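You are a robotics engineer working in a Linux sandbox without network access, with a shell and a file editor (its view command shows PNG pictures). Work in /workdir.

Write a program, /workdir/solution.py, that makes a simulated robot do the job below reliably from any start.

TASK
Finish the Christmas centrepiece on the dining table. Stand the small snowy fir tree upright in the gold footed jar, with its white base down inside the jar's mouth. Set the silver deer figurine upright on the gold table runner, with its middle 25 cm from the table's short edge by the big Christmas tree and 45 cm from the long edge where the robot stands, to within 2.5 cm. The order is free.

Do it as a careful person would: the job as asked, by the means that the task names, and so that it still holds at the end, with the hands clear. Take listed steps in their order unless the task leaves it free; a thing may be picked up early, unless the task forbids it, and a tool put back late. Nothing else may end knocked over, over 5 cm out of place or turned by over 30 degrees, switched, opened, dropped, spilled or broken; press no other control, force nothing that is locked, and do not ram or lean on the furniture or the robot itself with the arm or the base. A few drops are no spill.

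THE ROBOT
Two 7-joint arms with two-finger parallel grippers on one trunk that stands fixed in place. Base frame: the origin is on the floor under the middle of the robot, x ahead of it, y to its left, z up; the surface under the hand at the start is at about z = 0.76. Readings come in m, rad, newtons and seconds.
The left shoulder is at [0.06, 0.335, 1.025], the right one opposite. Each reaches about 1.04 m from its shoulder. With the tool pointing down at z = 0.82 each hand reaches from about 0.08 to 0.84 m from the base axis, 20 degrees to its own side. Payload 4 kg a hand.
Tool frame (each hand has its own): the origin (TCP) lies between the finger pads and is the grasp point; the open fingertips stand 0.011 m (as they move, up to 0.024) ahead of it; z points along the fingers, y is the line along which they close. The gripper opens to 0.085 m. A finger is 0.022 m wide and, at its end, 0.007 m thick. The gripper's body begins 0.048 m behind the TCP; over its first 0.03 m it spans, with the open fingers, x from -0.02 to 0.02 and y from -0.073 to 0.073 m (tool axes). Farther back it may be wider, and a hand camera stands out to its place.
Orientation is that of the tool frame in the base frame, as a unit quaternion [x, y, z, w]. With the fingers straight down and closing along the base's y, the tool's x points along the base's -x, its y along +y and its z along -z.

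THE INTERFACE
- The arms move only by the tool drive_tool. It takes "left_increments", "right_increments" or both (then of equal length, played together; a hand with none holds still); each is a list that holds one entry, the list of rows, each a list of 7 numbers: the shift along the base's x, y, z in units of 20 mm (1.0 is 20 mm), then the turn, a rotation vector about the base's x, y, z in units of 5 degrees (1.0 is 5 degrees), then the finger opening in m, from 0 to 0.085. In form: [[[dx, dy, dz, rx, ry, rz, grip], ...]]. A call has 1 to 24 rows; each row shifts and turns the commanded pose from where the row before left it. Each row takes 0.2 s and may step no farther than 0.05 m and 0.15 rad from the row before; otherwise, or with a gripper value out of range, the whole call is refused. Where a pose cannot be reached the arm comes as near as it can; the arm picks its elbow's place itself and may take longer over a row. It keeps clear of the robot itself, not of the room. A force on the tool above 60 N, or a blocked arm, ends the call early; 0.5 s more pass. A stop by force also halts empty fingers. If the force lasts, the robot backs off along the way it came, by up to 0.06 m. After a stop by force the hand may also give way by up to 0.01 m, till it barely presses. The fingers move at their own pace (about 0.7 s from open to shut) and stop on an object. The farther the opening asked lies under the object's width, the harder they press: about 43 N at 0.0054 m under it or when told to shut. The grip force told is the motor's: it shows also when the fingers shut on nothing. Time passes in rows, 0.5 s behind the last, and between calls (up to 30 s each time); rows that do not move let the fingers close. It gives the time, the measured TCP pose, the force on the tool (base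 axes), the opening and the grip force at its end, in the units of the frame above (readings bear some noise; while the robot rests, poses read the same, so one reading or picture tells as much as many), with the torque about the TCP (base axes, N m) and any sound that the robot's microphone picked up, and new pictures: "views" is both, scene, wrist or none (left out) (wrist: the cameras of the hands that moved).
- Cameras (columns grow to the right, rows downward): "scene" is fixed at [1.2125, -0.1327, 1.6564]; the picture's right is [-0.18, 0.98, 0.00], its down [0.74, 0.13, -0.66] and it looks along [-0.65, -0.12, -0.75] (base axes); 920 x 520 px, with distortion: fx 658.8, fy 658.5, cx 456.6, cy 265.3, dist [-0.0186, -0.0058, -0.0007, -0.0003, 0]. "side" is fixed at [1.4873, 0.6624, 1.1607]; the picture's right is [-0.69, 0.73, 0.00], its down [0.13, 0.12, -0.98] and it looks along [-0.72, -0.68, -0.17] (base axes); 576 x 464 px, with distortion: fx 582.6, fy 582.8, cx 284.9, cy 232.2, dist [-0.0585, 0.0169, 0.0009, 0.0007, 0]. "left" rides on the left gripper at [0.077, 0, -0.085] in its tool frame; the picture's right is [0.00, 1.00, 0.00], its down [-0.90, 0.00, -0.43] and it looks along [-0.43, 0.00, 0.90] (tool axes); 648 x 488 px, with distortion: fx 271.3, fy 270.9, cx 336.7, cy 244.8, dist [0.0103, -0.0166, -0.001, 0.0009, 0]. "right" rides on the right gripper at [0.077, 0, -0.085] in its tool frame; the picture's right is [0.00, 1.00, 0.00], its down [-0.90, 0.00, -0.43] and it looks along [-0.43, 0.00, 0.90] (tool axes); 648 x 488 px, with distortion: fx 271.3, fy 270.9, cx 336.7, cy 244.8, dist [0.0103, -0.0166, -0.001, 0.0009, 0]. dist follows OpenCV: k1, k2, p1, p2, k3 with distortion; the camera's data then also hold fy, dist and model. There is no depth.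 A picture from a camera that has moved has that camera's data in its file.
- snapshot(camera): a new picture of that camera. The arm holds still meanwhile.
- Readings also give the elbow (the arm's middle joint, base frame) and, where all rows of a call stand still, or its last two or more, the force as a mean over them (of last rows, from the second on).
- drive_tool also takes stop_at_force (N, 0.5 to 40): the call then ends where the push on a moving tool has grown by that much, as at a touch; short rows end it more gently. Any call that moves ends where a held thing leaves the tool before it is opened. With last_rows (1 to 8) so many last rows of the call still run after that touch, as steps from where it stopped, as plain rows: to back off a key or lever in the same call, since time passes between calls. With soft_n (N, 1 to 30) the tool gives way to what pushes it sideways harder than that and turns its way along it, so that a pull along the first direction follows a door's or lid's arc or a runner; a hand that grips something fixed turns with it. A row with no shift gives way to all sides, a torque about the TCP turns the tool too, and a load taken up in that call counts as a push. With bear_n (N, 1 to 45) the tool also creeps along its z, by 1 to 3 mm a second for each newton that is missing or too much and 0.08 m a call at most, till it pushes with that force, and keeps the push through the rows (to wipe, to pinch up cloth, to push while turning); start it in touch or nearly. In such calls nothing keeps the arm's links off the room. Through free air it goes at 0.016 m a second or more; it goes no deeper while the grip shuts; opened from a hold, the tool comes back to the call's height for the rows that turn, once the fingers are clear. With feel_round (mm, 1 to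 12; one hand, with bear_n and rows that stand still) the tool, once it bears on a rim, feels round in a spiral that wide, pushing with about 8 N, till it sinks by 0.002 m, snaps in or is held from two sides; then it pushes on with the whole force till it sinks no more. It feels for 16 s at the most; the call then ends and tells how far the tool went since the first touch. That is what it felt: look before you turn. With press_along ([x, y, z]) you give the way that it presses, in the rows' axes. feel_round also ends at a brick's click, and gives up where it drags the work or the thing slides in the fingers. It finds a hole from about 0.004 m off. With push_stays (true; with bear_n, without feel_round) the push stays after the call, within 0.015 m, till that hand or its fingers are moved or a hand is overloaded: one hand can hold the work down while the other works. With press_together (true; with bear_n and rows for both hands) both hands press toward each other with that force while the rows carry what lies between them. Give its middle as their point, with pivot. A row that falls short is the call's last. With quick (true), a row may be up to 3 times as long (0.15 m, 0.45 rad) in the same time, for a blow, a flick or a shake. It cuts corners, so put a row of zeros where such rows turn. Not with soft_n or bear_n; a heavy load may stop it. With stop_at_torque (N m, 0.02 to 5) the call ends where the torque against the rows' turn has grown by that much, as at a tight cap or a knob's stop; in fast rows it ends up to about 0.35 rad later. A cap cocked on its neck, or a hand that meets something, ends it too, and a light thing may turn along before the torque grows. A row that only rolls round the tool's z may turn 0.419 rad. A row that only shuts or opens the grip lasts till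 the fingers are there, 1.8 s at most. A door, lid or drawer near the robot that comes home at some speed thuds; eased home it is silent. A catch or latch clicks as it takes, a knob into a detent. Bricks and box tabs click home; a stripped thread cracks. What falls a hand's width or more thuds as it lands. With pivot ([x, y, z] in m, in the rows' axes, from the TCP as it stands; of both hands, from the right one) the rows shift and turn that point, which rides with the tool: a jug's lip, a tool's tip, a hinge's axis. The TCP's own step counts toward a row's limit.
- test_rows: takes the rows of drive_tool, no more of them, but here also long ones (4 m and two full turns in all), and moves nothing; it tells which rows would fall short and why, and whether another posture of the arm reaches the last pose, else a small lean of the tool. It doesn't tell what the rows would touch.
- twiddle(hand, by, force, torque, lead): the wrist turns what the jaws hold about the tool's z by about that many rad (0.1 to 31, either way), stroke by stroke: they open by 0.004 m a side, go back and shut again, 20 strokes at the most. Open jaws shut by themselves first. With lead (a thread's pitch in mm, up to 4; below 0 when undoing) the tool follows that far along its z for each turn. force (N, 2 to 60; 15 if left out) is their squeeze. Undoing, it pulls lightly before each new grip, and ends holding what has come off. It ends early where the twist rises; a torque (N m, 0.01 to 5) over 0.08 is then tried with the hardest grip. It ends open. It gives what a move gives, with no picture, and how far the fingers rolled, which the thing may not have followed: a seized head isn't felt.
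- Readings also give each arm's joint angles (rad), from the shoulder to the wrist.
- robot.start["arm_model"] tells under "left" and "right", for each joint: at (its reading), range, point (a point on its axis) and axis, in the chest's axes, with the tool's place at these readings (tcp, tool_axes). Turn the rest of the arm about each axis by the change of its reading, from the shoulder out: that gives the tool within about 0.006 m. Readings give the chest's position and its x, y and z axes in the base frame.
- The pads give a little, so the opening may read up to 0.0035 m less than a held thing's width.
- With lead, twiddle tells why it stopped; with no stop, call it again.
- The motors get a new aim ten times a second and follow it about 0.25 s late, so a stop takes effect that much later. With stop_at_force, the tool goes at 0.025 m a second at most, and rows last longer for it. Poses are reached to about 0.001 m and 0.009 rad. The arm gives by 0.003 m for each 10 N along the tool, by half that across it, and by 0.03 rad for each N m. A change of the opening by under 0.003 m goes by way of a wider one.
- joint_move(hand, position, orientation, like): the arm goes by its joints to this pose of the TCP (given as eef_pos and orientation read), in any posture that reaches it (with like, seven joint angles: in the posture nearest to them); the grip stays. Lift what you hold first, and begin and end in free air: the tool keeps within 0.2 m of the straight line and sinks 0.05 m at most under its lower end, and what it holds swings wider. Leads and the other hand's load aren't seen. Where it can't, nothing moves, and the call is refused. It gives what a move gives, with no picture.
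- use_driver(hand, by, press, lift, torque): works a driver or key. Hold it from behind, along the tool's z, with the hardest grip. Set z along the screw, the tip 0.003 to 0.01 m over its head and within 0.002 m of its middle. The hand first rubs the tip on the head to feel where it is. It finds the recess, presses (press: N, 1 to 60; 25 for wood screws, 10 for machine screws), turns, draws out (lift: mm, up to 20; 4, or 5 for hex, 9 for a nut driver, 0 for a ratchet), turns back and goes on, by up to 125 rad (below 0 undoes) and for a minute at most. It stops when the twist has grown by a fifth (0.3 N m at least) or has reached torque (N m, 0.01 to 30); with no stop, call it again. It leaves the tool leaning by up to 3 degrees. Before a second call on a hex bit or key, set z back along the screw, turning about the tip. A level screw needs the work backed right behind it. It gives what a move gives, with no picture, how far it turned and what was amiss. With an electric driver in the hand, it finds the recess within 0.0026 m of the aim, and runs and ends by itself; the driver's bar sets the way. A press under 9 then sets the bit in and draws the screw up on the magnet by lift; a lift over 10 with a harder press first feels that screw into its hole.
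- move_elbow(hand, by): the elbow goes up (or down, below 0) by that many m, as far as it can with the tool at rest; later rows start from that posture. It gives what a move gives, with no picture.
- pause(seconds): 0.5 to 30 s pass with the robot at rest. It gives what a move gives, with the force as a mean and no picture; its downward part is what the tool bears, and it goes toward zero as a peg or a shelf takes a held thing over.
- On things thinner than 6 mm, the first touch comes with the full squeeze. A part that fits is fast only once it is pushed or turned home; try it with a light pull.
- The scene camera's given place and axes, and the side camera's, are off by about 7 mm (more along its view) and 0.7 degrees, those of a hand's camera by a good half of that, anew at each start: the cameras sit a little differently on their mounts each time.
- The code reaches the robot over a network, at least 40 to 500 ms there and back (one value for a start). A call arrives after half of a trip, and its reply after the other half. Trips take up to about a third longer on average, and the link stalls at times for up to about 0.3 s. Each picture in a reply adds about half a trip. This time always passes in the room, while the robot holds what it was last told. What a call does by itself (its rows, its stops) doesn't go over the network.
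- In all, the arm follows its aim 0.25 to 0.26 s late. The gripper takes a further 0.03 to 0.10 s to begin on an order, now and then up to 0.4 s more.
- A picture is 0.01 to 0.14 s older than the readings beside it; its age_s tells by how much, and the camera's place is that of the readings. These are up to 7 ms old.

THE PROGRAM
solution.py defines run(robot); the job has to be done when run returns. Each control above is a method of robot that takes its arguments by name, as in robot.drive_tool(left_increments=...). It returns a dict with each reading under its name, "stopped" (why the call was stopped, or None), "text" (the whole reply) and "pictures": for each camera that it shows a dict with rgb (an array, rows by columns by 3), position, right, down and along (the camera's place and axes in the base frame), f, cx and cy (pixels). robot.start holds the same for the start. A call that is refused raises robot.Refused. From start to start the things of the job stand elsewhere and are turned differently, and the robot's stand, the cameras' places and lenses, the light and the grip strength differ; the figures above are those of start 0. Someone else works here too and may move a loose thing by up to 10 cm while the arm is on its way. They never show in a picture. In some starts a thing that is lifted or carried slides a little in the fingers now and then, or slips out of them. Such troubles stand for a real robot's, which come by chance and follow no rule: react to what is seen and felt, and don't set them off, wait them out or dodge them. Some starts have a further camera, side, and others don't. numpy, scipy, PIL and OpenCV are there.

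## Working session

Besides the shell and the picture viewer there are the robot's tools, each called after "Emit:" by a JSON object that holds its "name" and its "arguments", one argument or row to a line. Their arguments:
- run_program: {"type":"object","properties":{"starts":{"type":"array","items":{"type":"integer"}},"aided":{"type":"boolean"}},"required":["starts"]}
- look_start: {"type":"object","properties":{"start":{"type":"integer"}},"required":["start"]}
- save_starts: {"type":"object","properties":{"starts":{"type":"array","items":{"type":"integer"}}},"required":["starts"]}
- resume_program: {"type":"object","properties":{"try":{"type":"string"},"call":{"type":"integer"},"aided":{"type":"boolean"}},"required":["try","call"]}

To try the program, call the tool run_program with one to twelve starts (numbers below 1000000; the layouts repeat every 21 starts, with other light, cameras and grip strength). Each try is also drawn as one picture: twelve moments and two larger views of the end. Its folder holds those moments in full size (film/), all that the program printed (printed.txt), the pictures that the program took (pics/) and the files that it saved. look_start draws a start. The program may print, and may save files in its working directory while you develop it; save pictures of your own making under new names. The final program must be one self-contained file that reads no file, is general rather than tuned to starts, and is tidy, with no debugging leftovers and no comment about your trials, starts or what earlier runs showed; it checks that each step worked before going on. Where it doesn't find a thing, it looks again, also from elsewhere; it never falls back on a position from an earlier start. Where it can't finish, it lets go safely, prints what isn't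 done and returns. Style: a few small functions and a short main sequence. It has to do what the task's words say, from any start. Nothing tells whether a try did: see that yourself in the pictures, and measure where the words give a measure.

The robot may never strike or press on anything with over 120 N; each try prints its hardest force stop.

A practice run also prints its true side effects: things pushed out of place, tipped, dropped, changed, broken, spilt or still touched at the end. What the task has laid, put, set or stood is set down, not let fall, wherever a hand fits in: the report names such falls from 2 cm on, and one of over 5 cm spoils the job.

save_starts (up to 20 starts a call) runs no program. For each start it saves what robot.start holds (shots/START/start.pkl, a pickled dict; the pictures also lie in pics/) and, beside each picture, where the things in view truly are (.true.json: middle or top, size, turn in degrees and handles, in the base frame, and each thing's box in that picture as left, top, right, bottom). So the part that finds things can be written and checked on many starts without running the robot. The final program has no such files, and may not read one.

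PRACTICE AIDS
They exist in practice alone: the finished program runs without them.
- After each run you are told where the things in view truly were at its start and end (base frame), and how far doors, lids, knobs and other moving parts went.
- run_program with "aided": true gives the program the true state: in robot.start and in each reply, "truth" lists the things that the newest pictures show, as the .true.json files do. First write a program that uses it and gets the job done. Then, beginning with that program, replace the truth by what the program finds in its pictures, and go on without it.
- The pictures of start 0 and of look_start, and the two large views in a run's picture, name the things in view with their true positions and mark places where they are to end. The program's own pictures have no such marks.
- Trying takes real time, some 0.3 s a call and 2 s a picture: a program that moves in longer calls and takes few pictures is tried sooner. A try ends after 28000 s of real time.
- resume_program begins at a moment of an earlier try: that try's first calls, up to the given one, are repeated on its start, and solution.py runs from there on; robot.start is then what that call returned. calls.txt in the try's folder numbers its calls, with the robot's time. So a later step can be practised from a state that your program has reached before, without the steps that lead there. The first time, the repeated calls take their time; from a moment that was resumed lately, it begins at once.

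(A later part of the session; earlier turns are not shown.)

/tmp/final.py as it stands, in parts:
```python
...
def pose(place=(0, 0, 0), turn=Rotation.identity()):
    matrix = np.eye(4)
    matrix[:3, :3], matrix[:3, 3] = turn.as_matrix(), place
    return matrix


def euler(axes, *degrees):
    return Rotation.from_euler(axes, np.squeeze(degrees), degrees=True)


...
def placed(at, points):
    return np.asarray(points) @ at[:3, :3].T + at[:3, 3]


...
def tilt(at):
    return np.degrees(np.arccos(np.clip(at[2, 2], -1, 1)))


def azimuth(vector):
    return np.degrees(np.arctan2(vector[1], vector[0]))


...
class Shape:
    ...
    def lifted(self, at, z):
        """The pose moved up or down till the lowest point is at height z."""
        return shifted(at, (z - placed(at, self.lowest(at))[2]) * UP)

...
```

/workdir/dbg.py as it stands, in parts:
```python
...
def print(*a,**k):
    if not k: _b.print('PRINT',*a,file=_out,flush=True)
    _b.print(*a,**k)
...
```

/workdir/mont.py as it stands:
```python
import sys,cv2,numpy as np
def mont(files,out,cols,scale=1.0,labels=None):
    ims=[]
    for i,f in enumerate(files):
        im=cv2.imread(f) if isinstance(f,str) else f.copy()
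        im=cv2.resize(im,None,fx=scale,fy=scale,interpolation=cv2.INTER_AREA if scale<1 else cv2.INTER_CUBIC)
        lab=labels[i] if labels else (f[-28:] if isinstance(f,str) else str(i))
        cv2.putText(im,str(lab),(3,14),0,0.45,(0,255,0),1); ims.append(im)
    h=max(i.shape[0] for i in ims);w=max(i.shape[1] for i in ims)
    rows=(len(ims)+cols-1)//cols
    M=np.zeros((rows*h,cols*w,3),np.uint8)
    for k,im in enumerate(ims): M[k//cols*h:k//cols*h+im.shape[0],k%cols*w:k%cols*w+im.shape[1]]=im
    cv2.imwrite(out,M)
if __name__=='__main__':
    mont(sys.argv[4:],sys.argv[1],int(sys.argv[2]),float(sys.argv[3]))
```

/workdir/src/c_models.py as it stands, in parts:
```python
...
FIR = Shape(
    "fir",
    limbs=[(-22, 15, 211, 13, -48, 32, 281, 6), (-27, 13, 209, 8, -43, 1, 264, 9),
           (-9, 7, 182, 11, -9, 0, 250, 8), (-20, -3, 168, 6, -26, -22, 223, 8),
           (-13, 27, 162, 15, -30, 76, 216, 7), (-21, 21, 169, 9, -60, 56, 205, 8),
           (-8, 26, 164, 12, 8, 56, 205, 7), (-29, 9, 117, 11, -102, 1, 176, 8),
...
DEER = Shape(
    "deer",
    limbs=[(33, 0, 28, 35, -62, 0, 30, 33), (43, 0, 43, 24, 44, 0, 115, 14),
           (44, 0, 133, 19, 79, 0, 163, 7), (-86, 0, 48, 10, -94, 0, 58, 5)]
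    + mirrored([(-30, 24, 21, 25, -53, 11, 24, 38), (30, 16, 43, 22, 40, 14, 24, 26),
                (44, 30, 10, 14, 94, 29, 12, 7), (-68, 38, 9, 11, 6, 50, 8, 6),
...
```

```bash
cd /workdir; cat src/d_see.py src/e_table.py src/f_arms.py
```

```text
# ---------------------------------------------------------------- pictures

def tool_pose(readings, hand):
    return pose(readings[hand + "_eef_pos"], Rotation.from_quat(readings[hand + "_orientation"]))


def gripper_parts(readings, hand):
    """Corners of boxes that cover a gripper."""
    half = readings[hand + "_finger_gap"] / 2
    boxes = [((-0.04, 0.04), (-0.045, 0.045), (-0.09, -0.062))]
    for side in (-1, 1):
        boxes.append(((-0.014, 0.014), (side * (half - 0.003), side * (half + 0.013)), (-0.04, 0.027 - 0.25 * half)))
        boxes.append(((-0.023, 0.023), (side * (half - 0.012), side * (half + 0.043)), (-0.09, -0.022 - 0.25 * half)))
    return [placed(tool_pose(readings, hand), list(product(*box))) for box in boxes]


def sample(image, pixels):
    return map_coordinates(image, [pixels[..., 1], pixels[..., 0]], order=1, output=np.float32)


def blur(image, sigma):
    return cv2.GaussianBlur(image, (0, 0), sigma)


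class View:
    """A hand camera's picture. Wood, runner and gold are warm in it; fir and deer are not."""

    def __init__(self, picture, readings, mount):
        self.rgb, self.dist = picture["rgb"], np.array(picture.get("dist", np.zeros(5)), float)
        self.lens = np.array([[picture["f"], 0, picture["cx"]],
                              [0, picture.get("fy", picture["f"]), picture["cy"]], [0, 0, 1]])
        axes = np.column_stack([picture["right"], picture["down"], picture["along"]])
        self.camera = pose(picture["position"], Rotation.from_matrix(axes)) @ mount
        red, green, blue = cv2.split(np.log(blur(self.rgb.astype(np.float32), 0.8) + 25))
        self.warmth, self.light = np.minimum(red - blue, 0.6), np.exp(green / 2) / 16
        self.free = np.ones(red.shape, np.uint8)
        self.hide([part for hand in HANDS for part in gripper_parts(readings, hand)])

    def project(self, points):
        local = (points - self.camera[:3, 3]) @ self.camera[:3, :3]
        x, y = (local[..., i] / np.maximum(local[..., 2], 0.002) for i in (0, 1))
        k1, k2, p1, p2, k3 = self.dist
        r = np.minimum(x * x + y * y, 3)
        gain = 1 + r * (k1 + r * (k2 + r * k3)) + np.clip(2 * p1 * y + 2 * p2 * x, -0.1, 0.1)
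        return np.stack([x * gain + p2 * r, y * gain + p1 * r], -1) * np.diag(self.lens)[:2] + self.lens[:2, 2]

    def covered(self, parts):
        """Mask of the pixels that these convex parts cover."""
        mask = np.zeros(self.rgb.shape[:2], np.uint8)
        for points in parts:
            if ((points - self.camera[:3, 3]) @ self.camera[:3, 2]).max() > 0:
                cv2.fillConvexPoly(mask, cv2.convexHull(self.project(points).round().astype(np.int32)), 1)
        return mask

    def hide(self, parts):
        self.free *= 1 - self.covered(parts)

    def features(self):
        """Rays (camera axes) and descriptors of the picture's key points."""
        grey = cv2.cvtColor(self.rgb, cv2.COLOR_RGB2GRAY)
        sift = cv2.SIFT_create(contrastThreshold=0.02, enable_precise_upscale=True)
        keys, descriptors = sift.detectAndCompute(grey, cv2.erode(self.free, np.ones((41, 41))))
        flat = cv2.undistortPoints(np.array([key.pt for key in keys]), self.lens, self.dist)[:, 0]
        return unit(np.c_[flat, np.ones(len(flat))]), descriptors

    def cues(self):
        """From -1 to 1, whether each pixel is less warm than its surroundings, and whether it is also rough."""
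        free = self.free.astype(np.float32)
        around = blur(self.warmth * free, 40) / (blur(free, 40) + 1e-6)
        cool = np.tanh((around - self.warmth - 0.03) / 0.1)
        rough = np.tanh(blur(abs(self.light - blur(self.light, 2)), 2) / 0.009 - 1)
        return cool * free, np.minimum(cool, rough) * free


def calibrate(views):
    """The camera's error on its mount: that for which rays to matched key points meet."""
    pairs = []
    for (a, rays_a, marks_a), (b, rays_b, marks_b) in combinations([(v.camera, *v.features()) for v in views], 2):
        matches = [best for best, other in cv2.BFMatcher().knnMatch(marks_a, marks_b, k=2)
                   if best.distance < 0.7 * other.distance]
        pairs.append((a, rays_a[[m.queryIdx for m in matches]], b, rays_b[[m.trainIdx for m in matches]]))

    def misses(change):
        mount, angles = nudged(pose(), change), []
        for a, rays_a, b, rays_b in pairs:
            a, b = a @ mount, b @ mount
            rays_a, rays_b, line = rays_a @ a[:3, :3].T, rays_b @ b[:3, :3].T, b[:3, 3] - a[:3, 3]
            plane_a, plane_b = np.cross(line, rays_a), np.cross(line, rays_b)
            angles.append((plane_a * rays_b).sum(1) / np.sqrt((plane_a ** 2 + plane_b ** 2).sum(1)))
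        return np.concatenate(angles + [0.1 * change]) * 1000

    change = np.zeros(6)
    for spread in (7, 1.5):
        change = least_squares(misses, change, loss="cauchy", f_scale=spread, x_scale=0.005).x
    if (abs(misses(change)) < 2).sum() < 100 or abs(change).max() > 0.03:
        raise Trouble("a hand camera could not be calibrated")
    return nudged(pose(), change)


# ---------------------------------------------------------------- finding things

def outline(shape, at, view):
    """Surface points on the shape's visible outline, their pixels and the outward directions there."""
    points, normals = placed(at, shape.points), shape.normals @ at[:3, :3].T
    clear = view.free * (1 - view.covered(shape.parts(at)))
    index = np.flatnonzero(abs((unit(points - view.camera[:3, 3]) * normals).sum(1)) < 0.17)
    pixels = view.project(points[index])
    out = unit(view.project(points[index] + 0.001 * normals[index]) - pixels)
    seen = sample(clear, pixels + 2.5 * out) * sample(clear, pixels + 5 * out) * sample(view.free, pixels - 4 * out) > 0.9
    return index[seen], pixels[seen], out[seen]


def edges(view, pixels, out, reach):
    """Where an edge, best one from cool to warm, crosses each outward line, and how clear it is (0 to 1)."""
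    offsets = np.linspace(-reach, reach, 25)
    line = pixels[:, None] + offsets[:, None] * out[:, None]
    warmer, lighter = (sample(image, line + 1.5 * out[:, None]) - sample(image, line - 1.5 * out[:, None])
                       for image in (view.warmth, view.light))
    contrast = np.maximum(warmer, 0) + 0.5 * abs(lighter)
    best = (contrast * np.exp(-(offsets / reach) ** 2)).argmax(1)
    rows = np.arange(len(pixels))
    return line[rows, best], np.minimum(contrast[rows, best] / 0.15, 1)


def fit(shape, at, views):
    """Pull the shape's outline onto the pictures' edges. Gives the pose and the share that fits."""
    scales = [max(1, 0.3 / norm(placed(at, shape.middle) - view.camera[:3, 3])) for view in views]
    for reach in (12, 12, 9, 6, 4, 4, 3, 3):
        slopes, gaps, weights = [], [], []
        for view, scale in zip(views, scales):
            index, pixels, out = outline(shape, at, view)
            found, clearness = edges(view, pixels, out, reach * scale)
            moves = [view.project(placed(nudged(at, step), shape.points[index])) - pixels for step in np.eye(6) * 1e-4]
            slopes.append((np.array(moves) * out).sum(2).T / 1e-4 / scale)
            gaps.append(((found - pixels) * out).sum(1) / scale)
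            weights.append(clearness ** 2)
        slopes, gaps, weights = map(np.concatenate, (slopes, gaps, weights))
        change = np.zeros(6)
        for _ in range(4):
            weighted = slopes.T * weights / (1 + ((gaps - slopes @ change) * 3 / reach) ** 2)
            change = np.linalg.solve(weighted @ slopes + np.diag([1e5] * 3 + [1e3] * 3), weighted @ gaps)
        at = nudged(at, change)
    return at, (weights * (abs(gaps) < 1.6)).sum() / max(len(gaps), 300)


def ranked(shape, views, guesses, span):
    """The first guess, then all by how well they match the cues, each at its best shift up to span along x, y, z."""
    yield guesses[0]
    cell, span = 0.008, np.array(span)
    probes = np.array([placed(guess, shape.probes) for guess in guesses])
    low, high = probes.min((0, 1)) - span - cell, probes.max((0, 1)) + span + 2 * cell
    grid = np.stack(np.meshgrid(*map(np.arange, low, high, [cell] * 3), indexing="ij"), -1)
    *cues, seen = sum(np.array([sample(image, pixels) for image in (*view.cues(), view.free)])
                      for view in views for pixels in [view.project(grid)])
    volume = np.array(cues) / (seen + 0.5)
    strides = np.array(seen.strides) // seen.itemsize
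    bushy = shape.probes[:, 2] > shape.foot[:, 2].max()
    shifts = np.array(list(product(*(range(-int(s / cell), int(s / cell) + 1) for s in span))))
    entries = []
    for guess, cells in zip(guesses, ((probes - low) / cell).round().astype(int) @ strides + bushy * seen.size):
        scores = shape.signs @ volume.take(cells[:, None] + shifts @ strides)
        entries.append((scores.max(), shifted(guess, shifts[scores.argmax()] * cell)))
    yield from (at for _, at in sorted(entries, key=lambda entry: -entry[0]))


def locate(shape, views, guesses, span):
    """The best fit from the likeliest of the guessed poses, and its share."""
    tried, best = [], (None, -1)
    for at in ranked(shape, views, guesses, span):
        rivals = [other for other in tried if norm((at - other)[:3, 3]) < 0.2]
        if len(rivals) < 20 and not any(near(at, other, 0.025, 14) for other in rivals):
            tried.append(at)
            best = max(best, fit(shape, at, views), key=lambda result: result[1])
            if best[1] > 0.8 or len(tried) > 60:
                break
    return best


def level_edges(views, low, high, z):
    """A 1 mm grid at height z, and the edges that the views agree on there (as doubled angles)."""
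    x, y = np.meshgrid(*map(np.arange, low, high, [0.001] * 2), indexing="ij")
    grid, total, count = np.dstack([x, y, np.full_like(x, z)]), 0, 0
    for view in views:
        pixels = view.project(grid)
        seen = sample(cv2.erode(view.free, np.ones((5, 5)), borderValue=0), pixels) > 0.9
        along_x, along_y = np.gradient(sample(view.light, pixels))
        slope = (along_x + 1j * along_y) * seen
        total, count = total + slope ** 2 / (abs(slope) ** 2 + 0.02 ** 2), count + seen
    return grid, total / (0.75 * count + 0.25 * len(views))


def rim_scores(views, middle, span):
    """Places around middle, and how well the views show the jar's rim about each."""
    grid, field = level_edges(views, np.subtract(middle, span), np.add(middle, span), RIM_Z)
    spoke = np.add.outer(np.arange(-70, 71), 1j * np.arange(-70, 71))
    ring = np.exp(-((abs(spoke) - 1000 * RIM_RADIUS) / 1.5) ** 2 - 2j * np.angle(spoke))
    return grid.reshape(-1, 3)[:, :2], fftconvolve(field, ring / abs(ring).sum(), "same").real.ravel()


def find_jar(views, last):
    """The jar's pose; None if its rim is not seen, or not clearly away from its last pose."""
    places, scores = rim_scores(views, (0.75, -0.1), 0.35) if last is None else rim_scores(views, last[:2, 3], 0.2)
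    to_beat = 0 if last is None else 1.5 * scores[norm(places - last[:2, 3], axis=1) < 0.006].max()
    if scores.max() < max(0.25, to_beat):
        return None
    return pose([*np.average(places, 0, np.maximum(scores - 0.9 * scores.max(), 0)), TABLE_Z])


def find_corner(views):
    """Pose of the table's near left corner: x along the short edge, -y along the long one."""
    grid, field = level_edges(views, (0.1, -0.6), (1.2, 0.7), TABLE_Z)
    points, field = grid[abs(field) > 0.1], field[abs(field) > 0.1]
    best = (250, None)
    for yaw in np.arange(-15, 15, 0.2):
        x, y, _ = euler("z", -yaw).apply(points).T
        across = (field * np.exp(-2j * np.radians(yaw))).real
        long_edge, xs = np.histogram(x, np.arange(0.0995, 0.52, 0.002), weights=across)
        short_edge, ys = np.histogram(y, np.arange(0.0995, 0.7, 0.002), weights=-across)
        strength = np.sqrt(long_edge.max() * short_edge.max())
        if strength > best[0]:
            corner = xs[long_edge.argmax()] + 0.001, ys[short_edge.argmax()] + 0.001, TABLE_Z
            best = strength, yawed(yaw) @ pose(corner)
    return best[1]


# ---------------------------------------------------------------- moving

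HIGH = 1.17
WRIST = 0.31
SHOULDER = {"left": (0.06, 0.335, 1.025), "right": (0.06, -0.335, 1.025)}
POSTURE = [0, 0, -0.3, 1.5, 0.1, 1.3, -0.5]
TOUR = [(0.42, 0.22, 1.2, 0, 70), (0.58, 0.16, HIGH, -5, 45), (0.42, 0.2, HIGH, -45, 55),
        (0.33, 0.22, HIGH, -90, 70), (0.42, 0.2, HIGH, -175, 90)]
WRIST_POSTS = {"left": [(0.35, 0.33, 1.3), (0.62, 0.33, 1.3)], "right": [(0.3, -0.5, 1.35), (0.5, -0.5, 1.35)]}


def tour(hand):
    """Poses from which a hand's camera overlooks the table. The first is its home."""
    return [pointing((x, SIDE[hand] * y, z), SIDE[hand] * heading, pitch) for x, y, z, heading, pitch in TOUR]


class Arms:
    """The robot, with its latest readings and what each hand was last told."""

    def __init__(self, robot):
        self.robot, self.readings = robot, robot.start
        self.aim = {hand: self.tool(hand) for hand in HANDS}
        self.grip = dict.fromkeys(HANDS, OPEN)
        self.mount, self.offsets = {}, cycle([(0, 0, 0), (-0.03, 0.04, 0.06), (0.04, -0.03, 0.1)])

    def tool(self, hand):
        return tool_pose(self.readings, hand)

    def holds(self, hand):
        return self.grip[hand] == 0 and self.readings[hand + "_finger_gap"] > 0.005

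    def rows(self, hand, changes):
        rows = [np.r_[change[:3] / 0.02, np.degrees(change[3:]) / 5, self.grip[hand]].tolist() for change in changes]
        return {hand + "_increments": [rows]}

    def can(self, hand, path):
        reply = self.robot.test_rows(**self.rows(hand, map(difference, [self.aim[hand]] + path, path)))
        return "every row is in reach" in reply["text"]

    def drive(self, hand, target, step=0.04, force=None):
        """Go straight to the target in rows of this length. Tells whether the hand got there."""
        change, stop = difference(self.aim[hand], target), {"stop_at_force": force} if force else {}
        count = int(max(norm(change[:3]), norm(change[3:]) / 3.5) / step) + 1
        for done in range(0, count, 24):
            self.readings = self.robot.drive_tool(**self.rows(hand, [change / count] * min(24, count - done)), **stop)
            if self.readings["stopped"]:
                break
        arrived = not self.readings["stopped"] and near(self.tool(hand), target, 0.008, 3)
        self.aim[hand] = target if arrived else self.tool(hand)
        return arrived

    def fingers(self, hand, opening):
        self.grip[hand] = opening
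        self.drive(hand, self.aim[hand])

    def home(self, hand):
        """Rise, then go home, if possible by the joints, which also unwinds the arm."""
        target = tour(hand)[0]
        self.drive(hand, raised(shifted(self.aim[hand], (target - self.aim[hand])[:3, 3] / 3), target[2, 3]))
        try:
            self.readings = self.robot.joint_move(hand=hand, position=target[:3, 3].tolist(), like=POSTURE,
                                                  orientation=Rotation.from_matrix(target[:3, :3]).as_quat().tolist())
            self.aim[hand] = self.tool(hand)
        except self.robot.Refused:
            self.drive(hand, target)

    def park(self):
        for hand in HANDS:
            self.home(hand)

    def shoot(self, hand):
        self.readings = self.robot.pause(seconds=0.5)
        return self.robot.snapshot(camera=hand)["pictures"][hand], self.readings

    def look(self, hand):
        return View(*self.shoot(hand), self.mount[hand])

    def watch(self, hand, at, post):
        """Look at a thing from the side, with the wrist at one of its posts."""
        spot = at[:3, 3] + 0.2 * UP
        line = spot - WRIST_POSTS[hand][post]
        tool = pointing(spot, azimuth(line), np.degrees(np.arcsin(-unit(line)[2])))
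        self.drive(hand, backed(tool, max(norm(line) - WRIST, 0.25)))
        return self.look(hand)

    def survey(self):
        """Look over the table with both hands, each time from other places. This calibrates their cameras."""
        views, offset = [], next(self.offsets)
        for hand in HANDS:
            self.drive(hand, raised(self.aim[hand], HIGH))
        self.park()
        for hand in HANDS:
            shots = []
            for stop in tour(hand):
                self.drive(hand, shifted(stop, offset))
                shots.append(self.shoot(hand))
            self.home(hand)
            if hand not in self.mount:
                self.mount[hand] = calibrate([View(*shot, pose()) for shot in shots])
            views += [View(*shot, self.mount[hand]) for shot in shots]
        return views
```

```bash
cd /workdir; cat src/g_scene.py src/h_work.py
```

```text
# ---------------------------------------------------------------- keeping track of things

DEER_SPOT = (0.45, -0.25, 0.002)
TILTS = (0, 28, 44, 57, 70, 84, 98, 112)


def in_fingers(tool, at):
    """Poses into which a thing may have swung and twisted between the fingers."""
    pinch, axis = tool[:3, 1], at[:3, 2]
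    turns = [Rotation.from_rotvec(swing * pinch + lean * np.cross(pinch, axis), degrees=True)
             * Rotation.from_rotvec(twist * axis, degrees=True)
             for swing, lean, twist in product(range(-70, 71, 10), (-15, 0, 15), range(-60, 61, 15))]
    return [pose(tool[:3, 3], turn) @ shifted(at, -tool[:3, 3]) for turn in turns]


class Table:
    """The table's corner, and where the things on it were last seen."""

    def __init__(self, arms):
        self.arms, self.corner, self.at = arms, None, {}

    def others(self, shape):
        return [part for other, at in self.at.items() if other is not shape for part in other.parts(at)]

    def grasp(self, hand, shape):
        """The hand's pose on a thing."""
        return inv(self.at[shape]) @ self.arms.aim[hand]

    def see(self, shape, views, guesses, span, need):
        """Note a thing's pose if the needed share fits; less will do where it was expected (the first guess)."""
        at, share = locate(shape, views, guesses, span)
        found = share + 0.1 * near(at, guesses[0], 0.012, 8) > need
        if found:
            self.at[shape] = at
        return found

    def search(self, shape, views, middle, span, need):
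        """See a thing that no hand holds: where it last was, else upright or fallen around middle."""
        last = [self.at[shape]] if shape in self.at else []
        return (self.see(shape, views, last + shape.rests(*middle, [0]), span, 0.78)
                or self.see(shape, views, last + shape.rests(*middle, TILTS), span, need))

    def see_jar(self, views):
        at = find_jar(views, self.at.get(JAR))
        if at is not None:
            self.at[JAR] = at

    def survey(self, wanted):
        """Search the whole table, and again from other places while something needed is missing."""
        for _ in range(3):
            views = self.arms.survey()
            if self.corner is None:
                self.corner = find_corner(views)
            self.see_jar(views)
            seen = [shape for shape in (FIR, DEER) if self.search(shape, views, (0.55, 0), (0.35, 0.5, 0), 0.66)]
            if wanted in seen and JAR in self.at and self.corner is not None:
                return
        raise Trouble(f"the {wanted.name}, the jar or the table's corner was not found")

    def single_out(self, shape, views):
        """Blank out the other things that may hide this one."""
        for view in views:
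            view.hide([part for part in self.others(shape) if part[:, 2].max() > self.at[shape][2, 3]])
        return views

    def find(self, shape):
        """Find a thing that no hand holds: about its last place, from close by or from above; else anywhere."""
        def around_last_place(views):
            return self.search(shape, self.single_out(shape, views), self.at[shape][:2, 3], (0.2, 0.2, 0), 0.7)

        if shape in self.at:
            close_views = [self.arms.watch(hand, self.at[shape], post) for hand in HANDS for post in (1, 0)]
            if around_last_place(close_views) or around_last_place(self.arms.survey()):
                return
        self.survey(shape)

    def follow(self, hand, shape, posts=(0,)):
        """Measure a thing at or in this hand, with the other hand watching. Gives the views."""
        at = self.at[shape]
        guesses = [at] + (in_fingers(self.arms.aim[hand], at) if self.arms.holds(hand) else [])
        for posts in (posts, (1, 0)):
            views = [self.arms.watch(OTHER[hand], at, post) for post in posts] + [self.arms.look(hand)]
            if self.see(shape, self.single_out(shape, views), guesses, [0.017] * 3, 0.58 if len(posts) > 1 else 0.72):
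                return views
        raise Trouble(f"the {shape.name} is not where it was expected")

    def goals(self, shape):
        """End poses, the best first. The fir turns its bare side to the ornaments beside the jar."""
        if shape is FIR:
            seat = pose([*self.at[JAR][:2, 3], SEAT_Z], Rotation.from_matrix(self.corner[:3, :3]))
            return [seat @ yawed(yaw) for yaw in (-70, -55, -85, -40)]
        return [self.corner @ pose(DEER_SPOT, euler("z", 170 + yaw)) for yaw in sorted(range(-180, 180, 20), key=abs)]

    def stopovers(self, shape):
        """New poses for a new grip, on the free spot of bare table nearest the goal: upright ones, lying ones."""
        at, goal = self.at[shape], self.goals(shape)[0]
        taken = KDTree(np.concatenate(self.others(shape))[:, :2])
        spot = min((self.corner @ pose((0.21, y, 0)) for y in np.arange(-0.75, -0.15, 0.03)),
                   key=lambda spot: norm((spot - goal)[:2, 3]) - 10 * min(taken.query(spot[:2, 3])[0], 0.2))
        upright = [yawed(azimuth(goal[:, 0]) + 40 + yaw) for yaw in sorted(range(-180, 180, 30), key=abs)]
        lying = [yawed(yaw) @ shape.laid(at) for yaw in (-90, 90, -60, 60, -120, 120, -30, 30)]
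        return [[spot @ end for end in ends if not near(spot @ end, at, 0.05, 25)] for ends in (upright, lying)]

    def in_jar(self, shape):
        return shape is FIR and near(self.at[FIR], shifted(self.at[JAR], 0.08 * UP), 0.045, 181)

    def is_done(self, shape):
        """Whether a thing stands upright at its goal. Only the jar can hold the fir at its seat's height."""
        off = self.at[shape][:3, 3] - self.goals(shape)[0][:3, 3]
        return (shape is FIR or norm(off[:2]) < 0.015) and abs(off[2]) < 0.012 and tilt(self.at[shape]) < 7


# ---------------------------------------------------------------- planning

def has_room(table, hand, shape, tool):
    """Whether the arm is at ease there, and clear of the other arm, the things and the decorations."""
    wrist, other = backed(tool, WRIST)[:3, 3], WRIST_POSTS[OTHER[hand]][0]
    depth, beside, above = placed(inv(table.corner), wrist)
    x, y, z = placed(inv(tool), np.concatenate(table.others(shape))).T
    at_ease = 0.26 < norm(wrist - SHOULDER[hand]) < 0.72
    off_other = norm(wrist - other) > 0.3 and tool[:3, 2] @ unit(tool[:3, 3] - other) < 0.88
    off_decorations = beside < min(0, above - 0.45) and (depth < 0.41 or beside > -0.63 and above > 0.33)
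    off_table = above > 0.18 and tool[2, 3] - 0.06 * abs(tool[2, 1]) > TABLE_Z + 0.02
    in_the_way = (abs(x) < 0.025) & (abs(y) < 0.06) & (z < 0.015) | (np.hypot(x, y) < 0.09) & (z < -0.06)
    return at_ease and off_other and off_decorations and off_table and not in_the_way.any()


def top_along(parts, start, end, point, margin):
    """Height of the highest part within this margin of a point that rides from the pose start to end."""
    way = KDTree([placed(nudged(start, change), point)[:2] for change in np.linspace(0, difference(start, end), 20)])
    points = np.concatenate(parts)
    return points[way.query(points[:, :2])[0] < margin, 2].max(initial=TABLE_Z)


def carry_height(table, shape, end):
    """Height for a thing's underside that clears whatever stands near its way."""
    return 0.04 + max(top_along(table.others(shape), table.at[shape], end, point, 0.12)
                      for point in ((0, 0, 0), shape.middle))


def approach(table, hand, tool):
    """The way from home to a grasp: over the things, then along the fingers."""
    height = min(top_along(table.others(None), tour(hand)[0], tool, (0, 0, 0), 0.2) + 0.125, HIGH)
    return [raised(backed(tool, 0.06), height), backed(tool), backed(tool, 0.06), tool]


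def feasible(table, hand, shape, grasp, end):
    """Whether the hand can get to this grasp, and with it carry the thing to that end at a safe height."""
    start, finish, held = table.at[shape] @ grasp, end @ grasp, table.arms.holds(hand)
    if not (held or start[2, 2] < -0.55 and has_room(table, hand, shape, start)):
        return False
    if not has_room(table, hand, shape, finish):
        return False
    height = carry_height(table, shape, end)
    above = shape.lifted(end, height) @ grasp
    way_in, way_out = [] if held else approach(table, hand, start), [above, finish, backed(finish)]
    return (height < TABLE_Z + 0.25 and all(has_room(table, hand, shape, tool) for tool in way_in + way_out)
            and table.arms.can(hand, way_in + [raised(start, above[2, 3])] + way_out))


def plan(table, shape, hands, grasps):
    """A hand, a grasp and an end pose: the goal if the thing is upright and that is in reach, else a stopover."""
    direct = product(hands, table.goals(shape), grasps) if tilt(table.at[shape]) < 35 else []
    indirect = [map(reversed, product(grasps, ends, hands)) for ends in table.stopovers(shape)]
    for hand, end, grasp in chain(direct, *indirect):
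        if feasible(table, hand, shape, grasp, end):
            return hand, grasp, end
    raise Trouble(f"there is no way to move the {shape.name}")


# ---------------------------------------------------------------- the job

def reach_for(table, hand, shape, grasp):
    """Put the open fingers round a thing, checking on the way that it is still there."""
    arms = table.arms
    arms.watch(OTHER[hand], table.at[shape], 0)
    for stage, leeway in enumerate((0.03, 0.03, 0.02, 0.008)):
        tool = table.at[shape] @ grasp
        stop = approach(table, hand, tool)[stage]
        arms.drive(hand, stop, force=5 if stage else None)
        if not near(arms.tool(hand), stop, 0.01, 4):
            raise Trouble(f"the hand was stopped on its way to the {shape.name}")
        table.follow(hand, shape)
        if not near(table.at[shape] @ grasp, tool, leeway, 10):
            raise Trouble(f"the {shape.name} has moved")


def move_held(table, hand, shape, target, step=0.005, force=3):
    """Move the held thing toward the target pose, then measure where it really is."""
    arms, grasp = table.arms, table.grasp(hand, shape)
    arms.drive(hand, target @ grasp, step, force)
    table.at[shape] = arms.aim[hand] @ inv(grasp)
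    if not arms.holds(hand):
        raise Trouble(f"the {shape.name} is not in the fingers")
    by_jar = shape is FIR and norm((table.at[FIR] - table.at[JAR])[:2, 3]) < 0.2
    views = table.follow(hand, shape, (1, 0) if by_jar else (0,))
    if by_jar and table.at[FIR][2, 3] > RIM_Z + 0.005:
        for view in views:
            view.hide(FIR.parts(table.at[FIR]))
        table.see_jar(views)


def over_jar(table, end, z):
    return shifted(end, [*table.at[JAR][:2, 3], z] - end[:3, 3])


def carry(table, hand, shape, grasp, end):
    """Lift a thing and bring it over its end in short legs. Gives that end, which a slide may have changed."""
    move_held(table, hand, shape, shifted(table.at[shape], 0.04 * UP), 0.008, None)
    checked = grasp
    for _ in range(18):
        at, held = table.at[shape], table.grasp(hand, shape)
        hangs = shape is DEER and tilt(at) < 35
        if hangs and not near(held, grasp, 0.025, 181) and carry_height(table, shape, at) < TABLE_Z + 0.05:
            print("The deer has slid in the fingers; setting it down for a new grip.")
            return pose([*at[:2, 3], TABLE_Z], euler("z", azimuth(at[:, 0])))
        if not near(held, checked, 0.008, 4):
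            checked = held
            if not feasible(table, hand, shape, held, end):
                _, _, end = plan(table, shape, [hand], [held])
        if end[2, 3] == SEAT_Z:
            end = over_jar(table, end, SEAT_Z)
        height = carry_height(table, shape, end)
        change = difference(at, shape.lifted(shape.leaning(at, end) if hangs else end, height))
        legs = max(norm(change[:3]) / 0.12, norm(change[3:]) / 0.7)
        if shape.lifted(at, height)[2, 3] > at[2, 3] + 0.015:
            move_held(table, hand, shape, shape.lifted(at, height), 0.008, None)
        elif legs > 0.15:
            move_held(table, hand, shape, nudged(at, change / np.ceil(legs)))
        else:
            return end
    raise Trouble(f"the {shape.name} could not be carried")


def set_down(table, hand, shape, end):
    """Lower the held thing till it touches, then let it settle flat."""
    move_held(table, hand, shape, shifted(shape.leaning(table.at[shape], end), 0.008 * UP))
    for force in (4, 6, 8, 10):
        move_held(table, hand, shape, shifted(end, -0.002 * UP), 0.002, force)
        if table.at[shape][2, 3] < end[2, 3] + force / 1000 and tilt(table.at[shape] @ inv(end)) < 4:
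            return
    raise Trouble(f"the {shape.name} did not come down")


def insert(table, hand, end):
    """Line the fir's base up just over the rim, dip it into the mouth and lower it to its seat."""
    for _ in range(12):
        at = table.at[FIR]
        if at[2, 3] < SEAT_Z + 0.005 and tilt(at) < 5:
            return
        if at[2, 3] < RIM_Z - 0.02:
            z = SEAT_Z - 0.003
        elif near(at, over_jar(table, end, RIM_Z + 0.015), 0.004, 5):
            z = RIM_Z - 0.03
        else:
            z = RIM_Z + 0.015
        move_held(table, hand, FIR, over_jar(table, end, z), 0.003)
    raise Trouble("the fir did not go into the jar")


def put_back(table, hand, shape, grasp, start):
    """Lower a thing that is still held by touch alone: in the jar if it is in it, else where it was."""
    arms, at, held = table.arms, table.at[shape], table.grasp(hand, shape)
    if table.in_jar(shape) or feasible(table, hand, shape, held, start):
        grasp = held
    if table.in_jar(shape):
        start = shifted(at, (SEAT_Z - at[2, 3]) * UP)
    else:
        for stop in (at, start):
            arms.drive(hand, shape.lifted(stop, carry_height(table, shape, start) + 0.02) @ grasp, 0.005)
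    arms.drive(hand, shifted(start, -0.003 * UP) @ grasp, 0.003, 6)
    table.at[shape] = start


def transfer(table, shape, grasps):
    """One pick and place. It ends with the hand open and at home; a grasp that failed is ranked last."""
    arms, start = table.arms, table.at[shape]
    arms.park()
    hand, grasp, end = plan(table, shape, shape.hands, grasps)
    try:
        reach_for(table, hand, shape, grasp)
        arms.fingers(hand, 0)
        if not table.in_jar(shape):
            end = carry(table, hand, shape, grasp, end)
        if end[2, 3] == SEAT_Z:
            insert(table, hand, end)
        else:
            set_down(table, hand, shape, end)
    except (Trouble, arms.robot.Refused) as trouble:
        print("Trying again:", trouble)
        grasps.sort(key=lambda other: other is grasp)
        if arms.holds(hand):
            put_back(table, hand, shape, grasp, start)
    finally:
        arms.fingers(hand, OPEN)
        arms.drive(hand, backed(arms.aim[hand]), 0.01)
        arms.home(hand)


def bring(table, shape):
    """Move a thing until it is seen to stand at its goal. Gives the reason if that fails."""
    grasps = list(shape.grasps)
    try:
        for attempt in range(9):
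            if attempt:
                transfer(table, shape, grasps)
            table.find(shape)
            if table.is_done(shape):
                return None
        return "too many attempts"
    except (Trouble, table.arms.robot.Refused) as trouble:
        return str(trouble)


def run(robot):
    table = Table(Arms(robot))
    for _ in ("do the job", "check that it holds, and mend it if not"):
        failures = {shape: bring(table, shape) for shape in (FIR, DEER)}
    table.arms.park()
    for shape, failure in failures.items():
        if failure:
            print(f"Not done: the {shape.name} is not in its place ({failure}).")
```

```bash
cd /workdir; cat ed.py dev.py; cat t14.py; cat dbg.py; cat res.py; ls runs | tail -5
```

```text
def sub(f,*pairs):
    s=open(f).read()
    for a,b in pairs:
        assert a in s,(f,a); s=s.replace(a,b)
    open(f,'w').write(s)
def between(f,a,b,new):
    s=open(f).read(); i=s.index(a); j=s.index(b,i) if b else len(s); open(f,'w').write(s[:i]+new+s[j:])
import glob,pickle,time,sys
for f in sorted(glob.glob('/workdir/src/[a-y]_*.py')): exec(compile(open(f).read(),f,'exec'))
from mont import mont
from vis import truth
np.set_printoptions(precision=1,suppress=True,linewidth=170)
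def truepose(t):
    at=pose([*t['centre'][:2],TABLE_Z],euler('z',t['yaw']))
    return at@pose([.027,-.004,0]) if 'fir' in t['name'] else at
def load(run):
    out=[]
    for l in pickle.load(open(run+'/log.pkl','rb')):
        p=dict(l['pic']); p['rgb']=cv2.imdecode(p['rgb'],1)
        v=View(p,l['now'],l['mount'][l['cam']]); v.tag=l['tag'];v.hand=l['cam'];v.truth=l.get('truth');v.now=l['now'];v.found=l.get('found',[]); out.append(v)
    return out
def overlay(v,items,crop=None,S=1):
    im=v.rgb[...,::-1].copy(); im[v.free==0]=im[v.free==0]//2+np.uint8([60,0,0])
    pts=[outline(s,a,v)[1] for s,a in items]; o=np.zeros(2)
    if crop:
        q=v.project(placed(items[0][1],items[0][0].points)).clip(0,[648,488]); c=(q.min(0)+q.max(0))/2; half=max((q.max(0)-q.min(0)).max()/2+10,40); o=c-half; S=crop/2/half
        im=cv2.warpAffine(im,np.array([[S,0,-o[0]*S],[0,S,-o[1]*S]]),(crop,crop),flags=cv2.INTER_CUBIC)
    for p,col in zip(pts,[(0,0,255),(255,0,0),(0,255,0)]):
        for u in ((p-o)*S).round().astype(int): cv2.circle(im,tuple(map(int,u)),1 if crop else 0,col,-1)
    return im
def err(a,b):
    d=difference(a,b); return np.r_[d[:3]*1000,np.degrees(d[3:])]
def corner_true(s):
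    c=truth(s%21)['table runner']['own_corners'][0]; return np.array([round((c[0]-.323)*20)/20,round((c[1]+.095)*20)/20,.76])
from t4 import *
from collections import Counter
import t4
def sim(t,sh):
    seq=''
    for i in range(6):
        try: h,g,e=plan(t,sh,sh.hands,sh.grasps)
        except Trouble: return seq+'X'
        seq+=h[0]+('_' if tilt(e)>5 else ''); t.at[sh]=e
        if t.is_done(sh): return seq
    return seq+'LOOP'
def base():
    s=rng.integers(21); T=truth(s); c=corner_true(s); t=Table(A()); t.corner=pose(c); t.at={JAR:pose(c+[.49,-.548,0])}
    for n,x in T.items():
        if 'fir' in n: t.at[FIR]=truepose(x)
        if 'deer' in n: t.at[DEER]=truepose(x)
    t.s=s; return t
def jog(t,sh,R=.12):
    while True:
        a=rng.uniform(0,6.28); at=nudged(t.at[sh],np.r_[rng.uniform(.04,R)*np.array([np.cos(a),np.sin(a)]),0,0,0,rng.normal()*.6])
        o=KDTree(np.concatenate(t.others(sh)))
        if at[0,3]>t.corner[0,3]+.04 and o.query(placed(at,sh.points[::7]))[0].min()>.003: t.at[sh]=at; return
for mode in sys.argv[1:]:
    C=Counter()
    for _ in range(60):
        t=base(); sh=DEER if 'deer' in mode else FIR
        if sh is DEER: t.at[FIR]=t.goals(FIR)[0]
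        jog(t,sh,.3 if 'far' in mode else .12)
        if mode=='deerside':
            rs=[r for r in DEER.rests(*t.at[DEER][:2,3],[95]) if abs(r[2,1])>.85]; t.at[DEER]=rs[rng.integers(len(rs))]
        if mode=='lying':
            t=scene(); del t.others; t.s=-1
        at=t.at[sh]; r=sim(t,sh); C[r]+=1
        if r[-1] in 'XP': print('  ',t.s,t.corner[:2,3].tolist(),at[:2,3].round(2).tolist(),'yaw',round(azimuth(at[:,0])),'dir',round(azimuth(at[:,2])),'tilt',round(tilt(at)),r,t.at[sh][:2,3].round(2).tolist(),round(azimuth(t.at[sh][:,0])))
    print(mode,dict(C),flush=True)

# ---- development instrumentation
import pickle as _pk, time as _time, traceback as _tb
_out=open('out.txt','w'); _LOG=[]; _TAG=['survey']
np.set_printoptions(precision=3,suppress=True,linewidth=200)
def log(*a): print(*a,file=_out,flush=True)
def _err(a,b):
    d=difference(a,b); return np.r_[d[:3]*1000,np.degrees(d[3:])].round(1)
def _show(at): return '%s hd %.0f p %.0f'%(at[:3,3].round(3),np.degrees(np.arctan2(at[1,2],at[0,2])),np.degrees(np.arcsin(np.clip(-at[2,2],-1,1))))
def _thing(at): return '%s yaw %.0f tilt %.1f'%(at[:3,3].round(4),np.degrees(np.arctan2(at[1,0],at[0,0])),tilt(at))
_drive,_shoot,_swing=Arms.drive,Arms.shoot,Arms.home
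def _d(s,h,t,*a,**k):
    r=_drive(s,h,t,*a,**k); n=s.readings
    log('  %.0f'%n['t'],h,_show(t),'OK' if r else 'FAIL '+str(n['stopped']),_err(t,s.tool(h)),'F',n[h+'_ft_force'],'gap',n[h+'_finger_gap'],'q',np.round(n[h+'_joint angles'],1),a,k or '',[l for l in n['text'].split('\n') if 'sound' in l.lower() or 'heard' in l.lower()] or '')
    return r
def _w(s,h):
    r=_swing(s,h); n=s.readings; t=tour(h)[0]
    log('  %.0f'%n['t'],h,'SWING',_show(t),n['stopped'],_err(t,s.tool(h)),'q',np.round(n[h+'_joint angles'],1)); return r
def _s(s,h):
    p,n=_shoot(s,h); q=dict(p); q['rgb']=cv2.imencode('.png',p['rgb'])[1]
    _LOG.append(dict(tag=_TAG[0],cam=h,pic=q,mount=s.mount,truth=s.robot.pause(seconds=.5).get('truth') if 'truth' in s.robot.start else None,now={k:v for k,v in n.items() if k not in('pictures','truth')})); log('  shot',len(_LOG)-1,h); return p,n
Arms.drive,Arms.shoot,Arms.home=_d,_s,_w
_locate=locate
def locate(shape,views,*a,**k):
    t=_time.process_time(); r=_locate(shape,views,*a,**k); log('LOCATE',shape.name,len(views),_thing(r[0]),'q %.2f'%r[1],'%.1fs'%(_time.process_time()-t))
    _LOG[-1].setdefault('found',[]).append((shape.name,len(views),r)); return r
_find_jar,_rim=find_jar,rim_scores
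def rim_scores(*a):
    r=_rim(*a); _rim.r=r; return r
def find_jar(views,last):
    r=_find_jar(views,last); pl,sc=_rim.r; b=pl[sc.argmax()]
    log('JAR',len(views),None if r is None else r[:2,3].round(4).tolist(),b.round(3),'%.2f %.2f'%(sc.max(),sc[norm(pl-b,axis=1)>.012].max())); return r
_find_corner=find_corner
def find_corner(v):
    r=_find_corner(v); log('CORNER',None if r is None else _thing(r)); return r
_mh=move_held
def move_held(table,hand,shape,*a,**k):
    _mh(table,hand,shape,*a,**k); n=table.arms.readings; log('HELD %.0f'%n['t'],shape.name,_thing(table.at[shape]),'| grasp',_show(inv(table.at[shape])@table.arms.tool(hand)),n[hand+'_finger_gap'],n[hand+'_grip_force'],n.get(hand+'_mean force')[2],'q %.2f'%_LOG[-1]['found'][-1][2][1])
_plan=plan
def plan(table,shape,*a):
    h,g,e=_plan(table,shape,*a); _TAG[0]=shape.name; log('PLAN',shape.name,h,'grasp',_show(g),'end',_thing(e)); return h,g,e
import builtins as _b
def print(*a,**k):
    if not k: _b.print('PRINT',*a,file=_out,flush=True)
    _b.print(*a,**k)
_run=run
def run(robot):
    try: _run(robot)
    except Exception: log(_tb.format_exc()); print('CRASH')
    finally: _pk.dump(_LOG,open('log.pkl','wb'))
import sys,glob,re,os
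for r in sorted(glob.glob('/workdir/runs/%s_*'%sys.argv[1]),key=lambda s:int(s.split('start')[1])):
    L=open(r+'/out.txt').read().split('\n')
    q=sorted((float(l.split(' q ')[1].split()[0]),l.split()[1][0]+l.split()[2]) for l in L if l.startswith('LOCATE'))
    print(r.split('/')[-1],' '.join('%.2f%s'%x for x in q[:5]),'| fails',sum('FAIL None' in l for l in L),'| Traceback' if any('Traceback' in l for l in L) else '',[l for l in L if 'FAIL' in l and 'FAIL None' not in l and 'force on the tool changed' not in l and 'left the tool' not in l][:2] or '')
022_start154
022_start155
022_start156
022_start157
022_start158
```

```bash
cd /workdir; cp -r src src_022; cat > t25.py <<'E'
from dev import *
for sh in (FIR,DEER):
  print(sh.name)
  for spin in range(0,360,30):
    at=pose(turn=euler("YZ",80,spin))
    sp=azimuth(at[2,:2]*[-1,1])
    poses=[sh.lifted(pose(turn=euler("YZ",lean,sp))@pose(-sh.middle),0) for lean in range(50,101,5)]
    old=min(poses,key=lambda l:placed(l,sh.middle)[2]); new=min(poses,key=lambda l:placed(l,sh.foot.mean(0))[2])
    print(spin,'old',round(tilt(old)),'pot low %.3f'%placed(old,sh.foot)[:,2].min(),'new',round(tilt(new)),'pot low %.3f'%placed(new,sh.foot)[:,2].min(),' '.join('%d'%(1000*placed(l,sh.foot)[:,2].min()) for l in poses),'|',' '.join('%d'%(1000*placed(l,sh.foot.mean(0))[2]) for l in poses))
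E
python t25.py
```

```text
fir
0 old 100 pot low 0.003 new 85 pot low 0.000 0 0 0 0 0 0 0 0 0 0 2 | 63 63 62 60 59 58 56 54 55 58 63
30 old 95 pot low 0.002 new 85 pot low 0.000 0 0 0 0 0 0 0 0 0 2 7 | 63 63 62 60 59 58 56 54 55 60 68
60 old 80 pot low 0.002 new 75 pot low 0.000 0 0 0 0 0 0 1 15 25 33 40 | 63 63 62 60 59 58 58 69 80 91 101
90 old 75 pot low 0.007 new 70 pot low -0.000 0 0 0 0 0 7 21 35 45 52 60 | 63 63 62 60 59 65 78 89 100 111 121
120 old 70 pot low 0.003 new 65 pot low 0.000 0 0 0 0 2 16 31 44 54 61 69 | 63 63 62 60 62 75 87 98 110 120 129
150 old 70 pot low -0.000 new 70 pot low -0.000 0 0 0 0 0 12 26 40 50 57 64 | 63 63 62 60 59 70 82 94 105 116 125
180 old 65 pot low 0.002 new 60 pot low 0.000 0 0 0 2 11 20 31 44 54 61 68 | 63 63 62 62 71 78 87 98 109 119 129
210 old 100 pot low 0.060 new 55 pot low 0.000 0 0 2 13 22 32 41 50 55 57 59 | 63 63 64 73 82 90 97 104 110 116 120
240 old 100 pot low 0.058 new 55 pot low -0.000 0 0 2 13 22 31 40 49 53 56 57 | 63 63 64 73 82 89 96 103 109 114 118
270 old 65 pot low 0.000 new 65 pot low 0.000 0 0 0 0 9 18 31 44 53 59 66 | 63 63 62 61 69 76 87 98 108 118 126
300 old 70 pot low 0.004 new 65 pot low 0.000 0 0 0 0 4 18 31 44 53 60 66 | 63 63 62 60 64 76 88 99 109 118 127
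330 old 80 pot low 0.004 new 75 pot low 0.000 0 0 0 0 0 0 4 17 26 33 39 | 63 63 62 60 59 58 60 71 81 91 100
deer
0 old 95 pot low 0.000 new 95 pot low 0.000 0 0 0 0 0 0 0 0 0 0 0 | 103 105 107 108 109 108 107 105 102 99 106
30 old 100 pot low -0.000 new 100 pot low -0.000 0 0 0 0 0 0 0 0 0 0 0 | 104 107 109 110 110 110 109 107 104 101 96
60 old 100 pot low 0.000 new 100 pot low 0.000 0 0 0 0 0 0 0 0 0 0 0 | 85 87 88 88 87 86 85 82 79 76 72
90 old 95 pot low 0.000 new 95 pot low 0.000 0 0 0 0 0 0 0 0 0 0 0 | 69 69 69 67 66 64 62 59 55 52 55
120 old 95 pot low -0.000 new 95 pot low -0.000 0 0 0 0 0 0 0 0 0 0 0 | 86 86 87 86 85 84 82 79 76 73 79
150 old 95 pot low 0.000 new 95 pot low 0.000 0 0 0 0 0 0 0 0 0 0 0 | 94 95 96 96 95 94 92 90 87 85 87
180 old 100 pot low 0.000 new 50 pot low 0.000 0 0 0 0 0 0 0 0 0 0 0 | 92 93 93 94 95 95 94 95 96 97 97
210 old 95 pot low 0.000 new 95 pot low 0.000 0 0 0 0 0 0 0 0 0 0 0 | 94 95 96 96 95 94 92 90 87 85 87
240 old 95 pot low 0.000 new 95 pot low 0.000 0 0 0 0 0 0 0 0 0 0 0 | 86 86 87 86 85 84 82 79 76 72 79
270 old 95 pot low 0.000 new 95 pot low 0.000 0 0 0 0 0 0 0 0 0 0 0 | 69 69 69 67 66 64 62 59 55 52 55
300 old 100 pot low 0.000 new 100 pot low 0.000 0 0 0 0 0 0 0 0 0 0 0 | 85 87 88 88 87 86 85 82 79 76 72
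330 old 100 pot low 0.000 new 100 pot low 0.000 0 0 0 0 0 0 0 0 0 0 0 | 104 107 109 110 110 110 109 107 104 101 96
```

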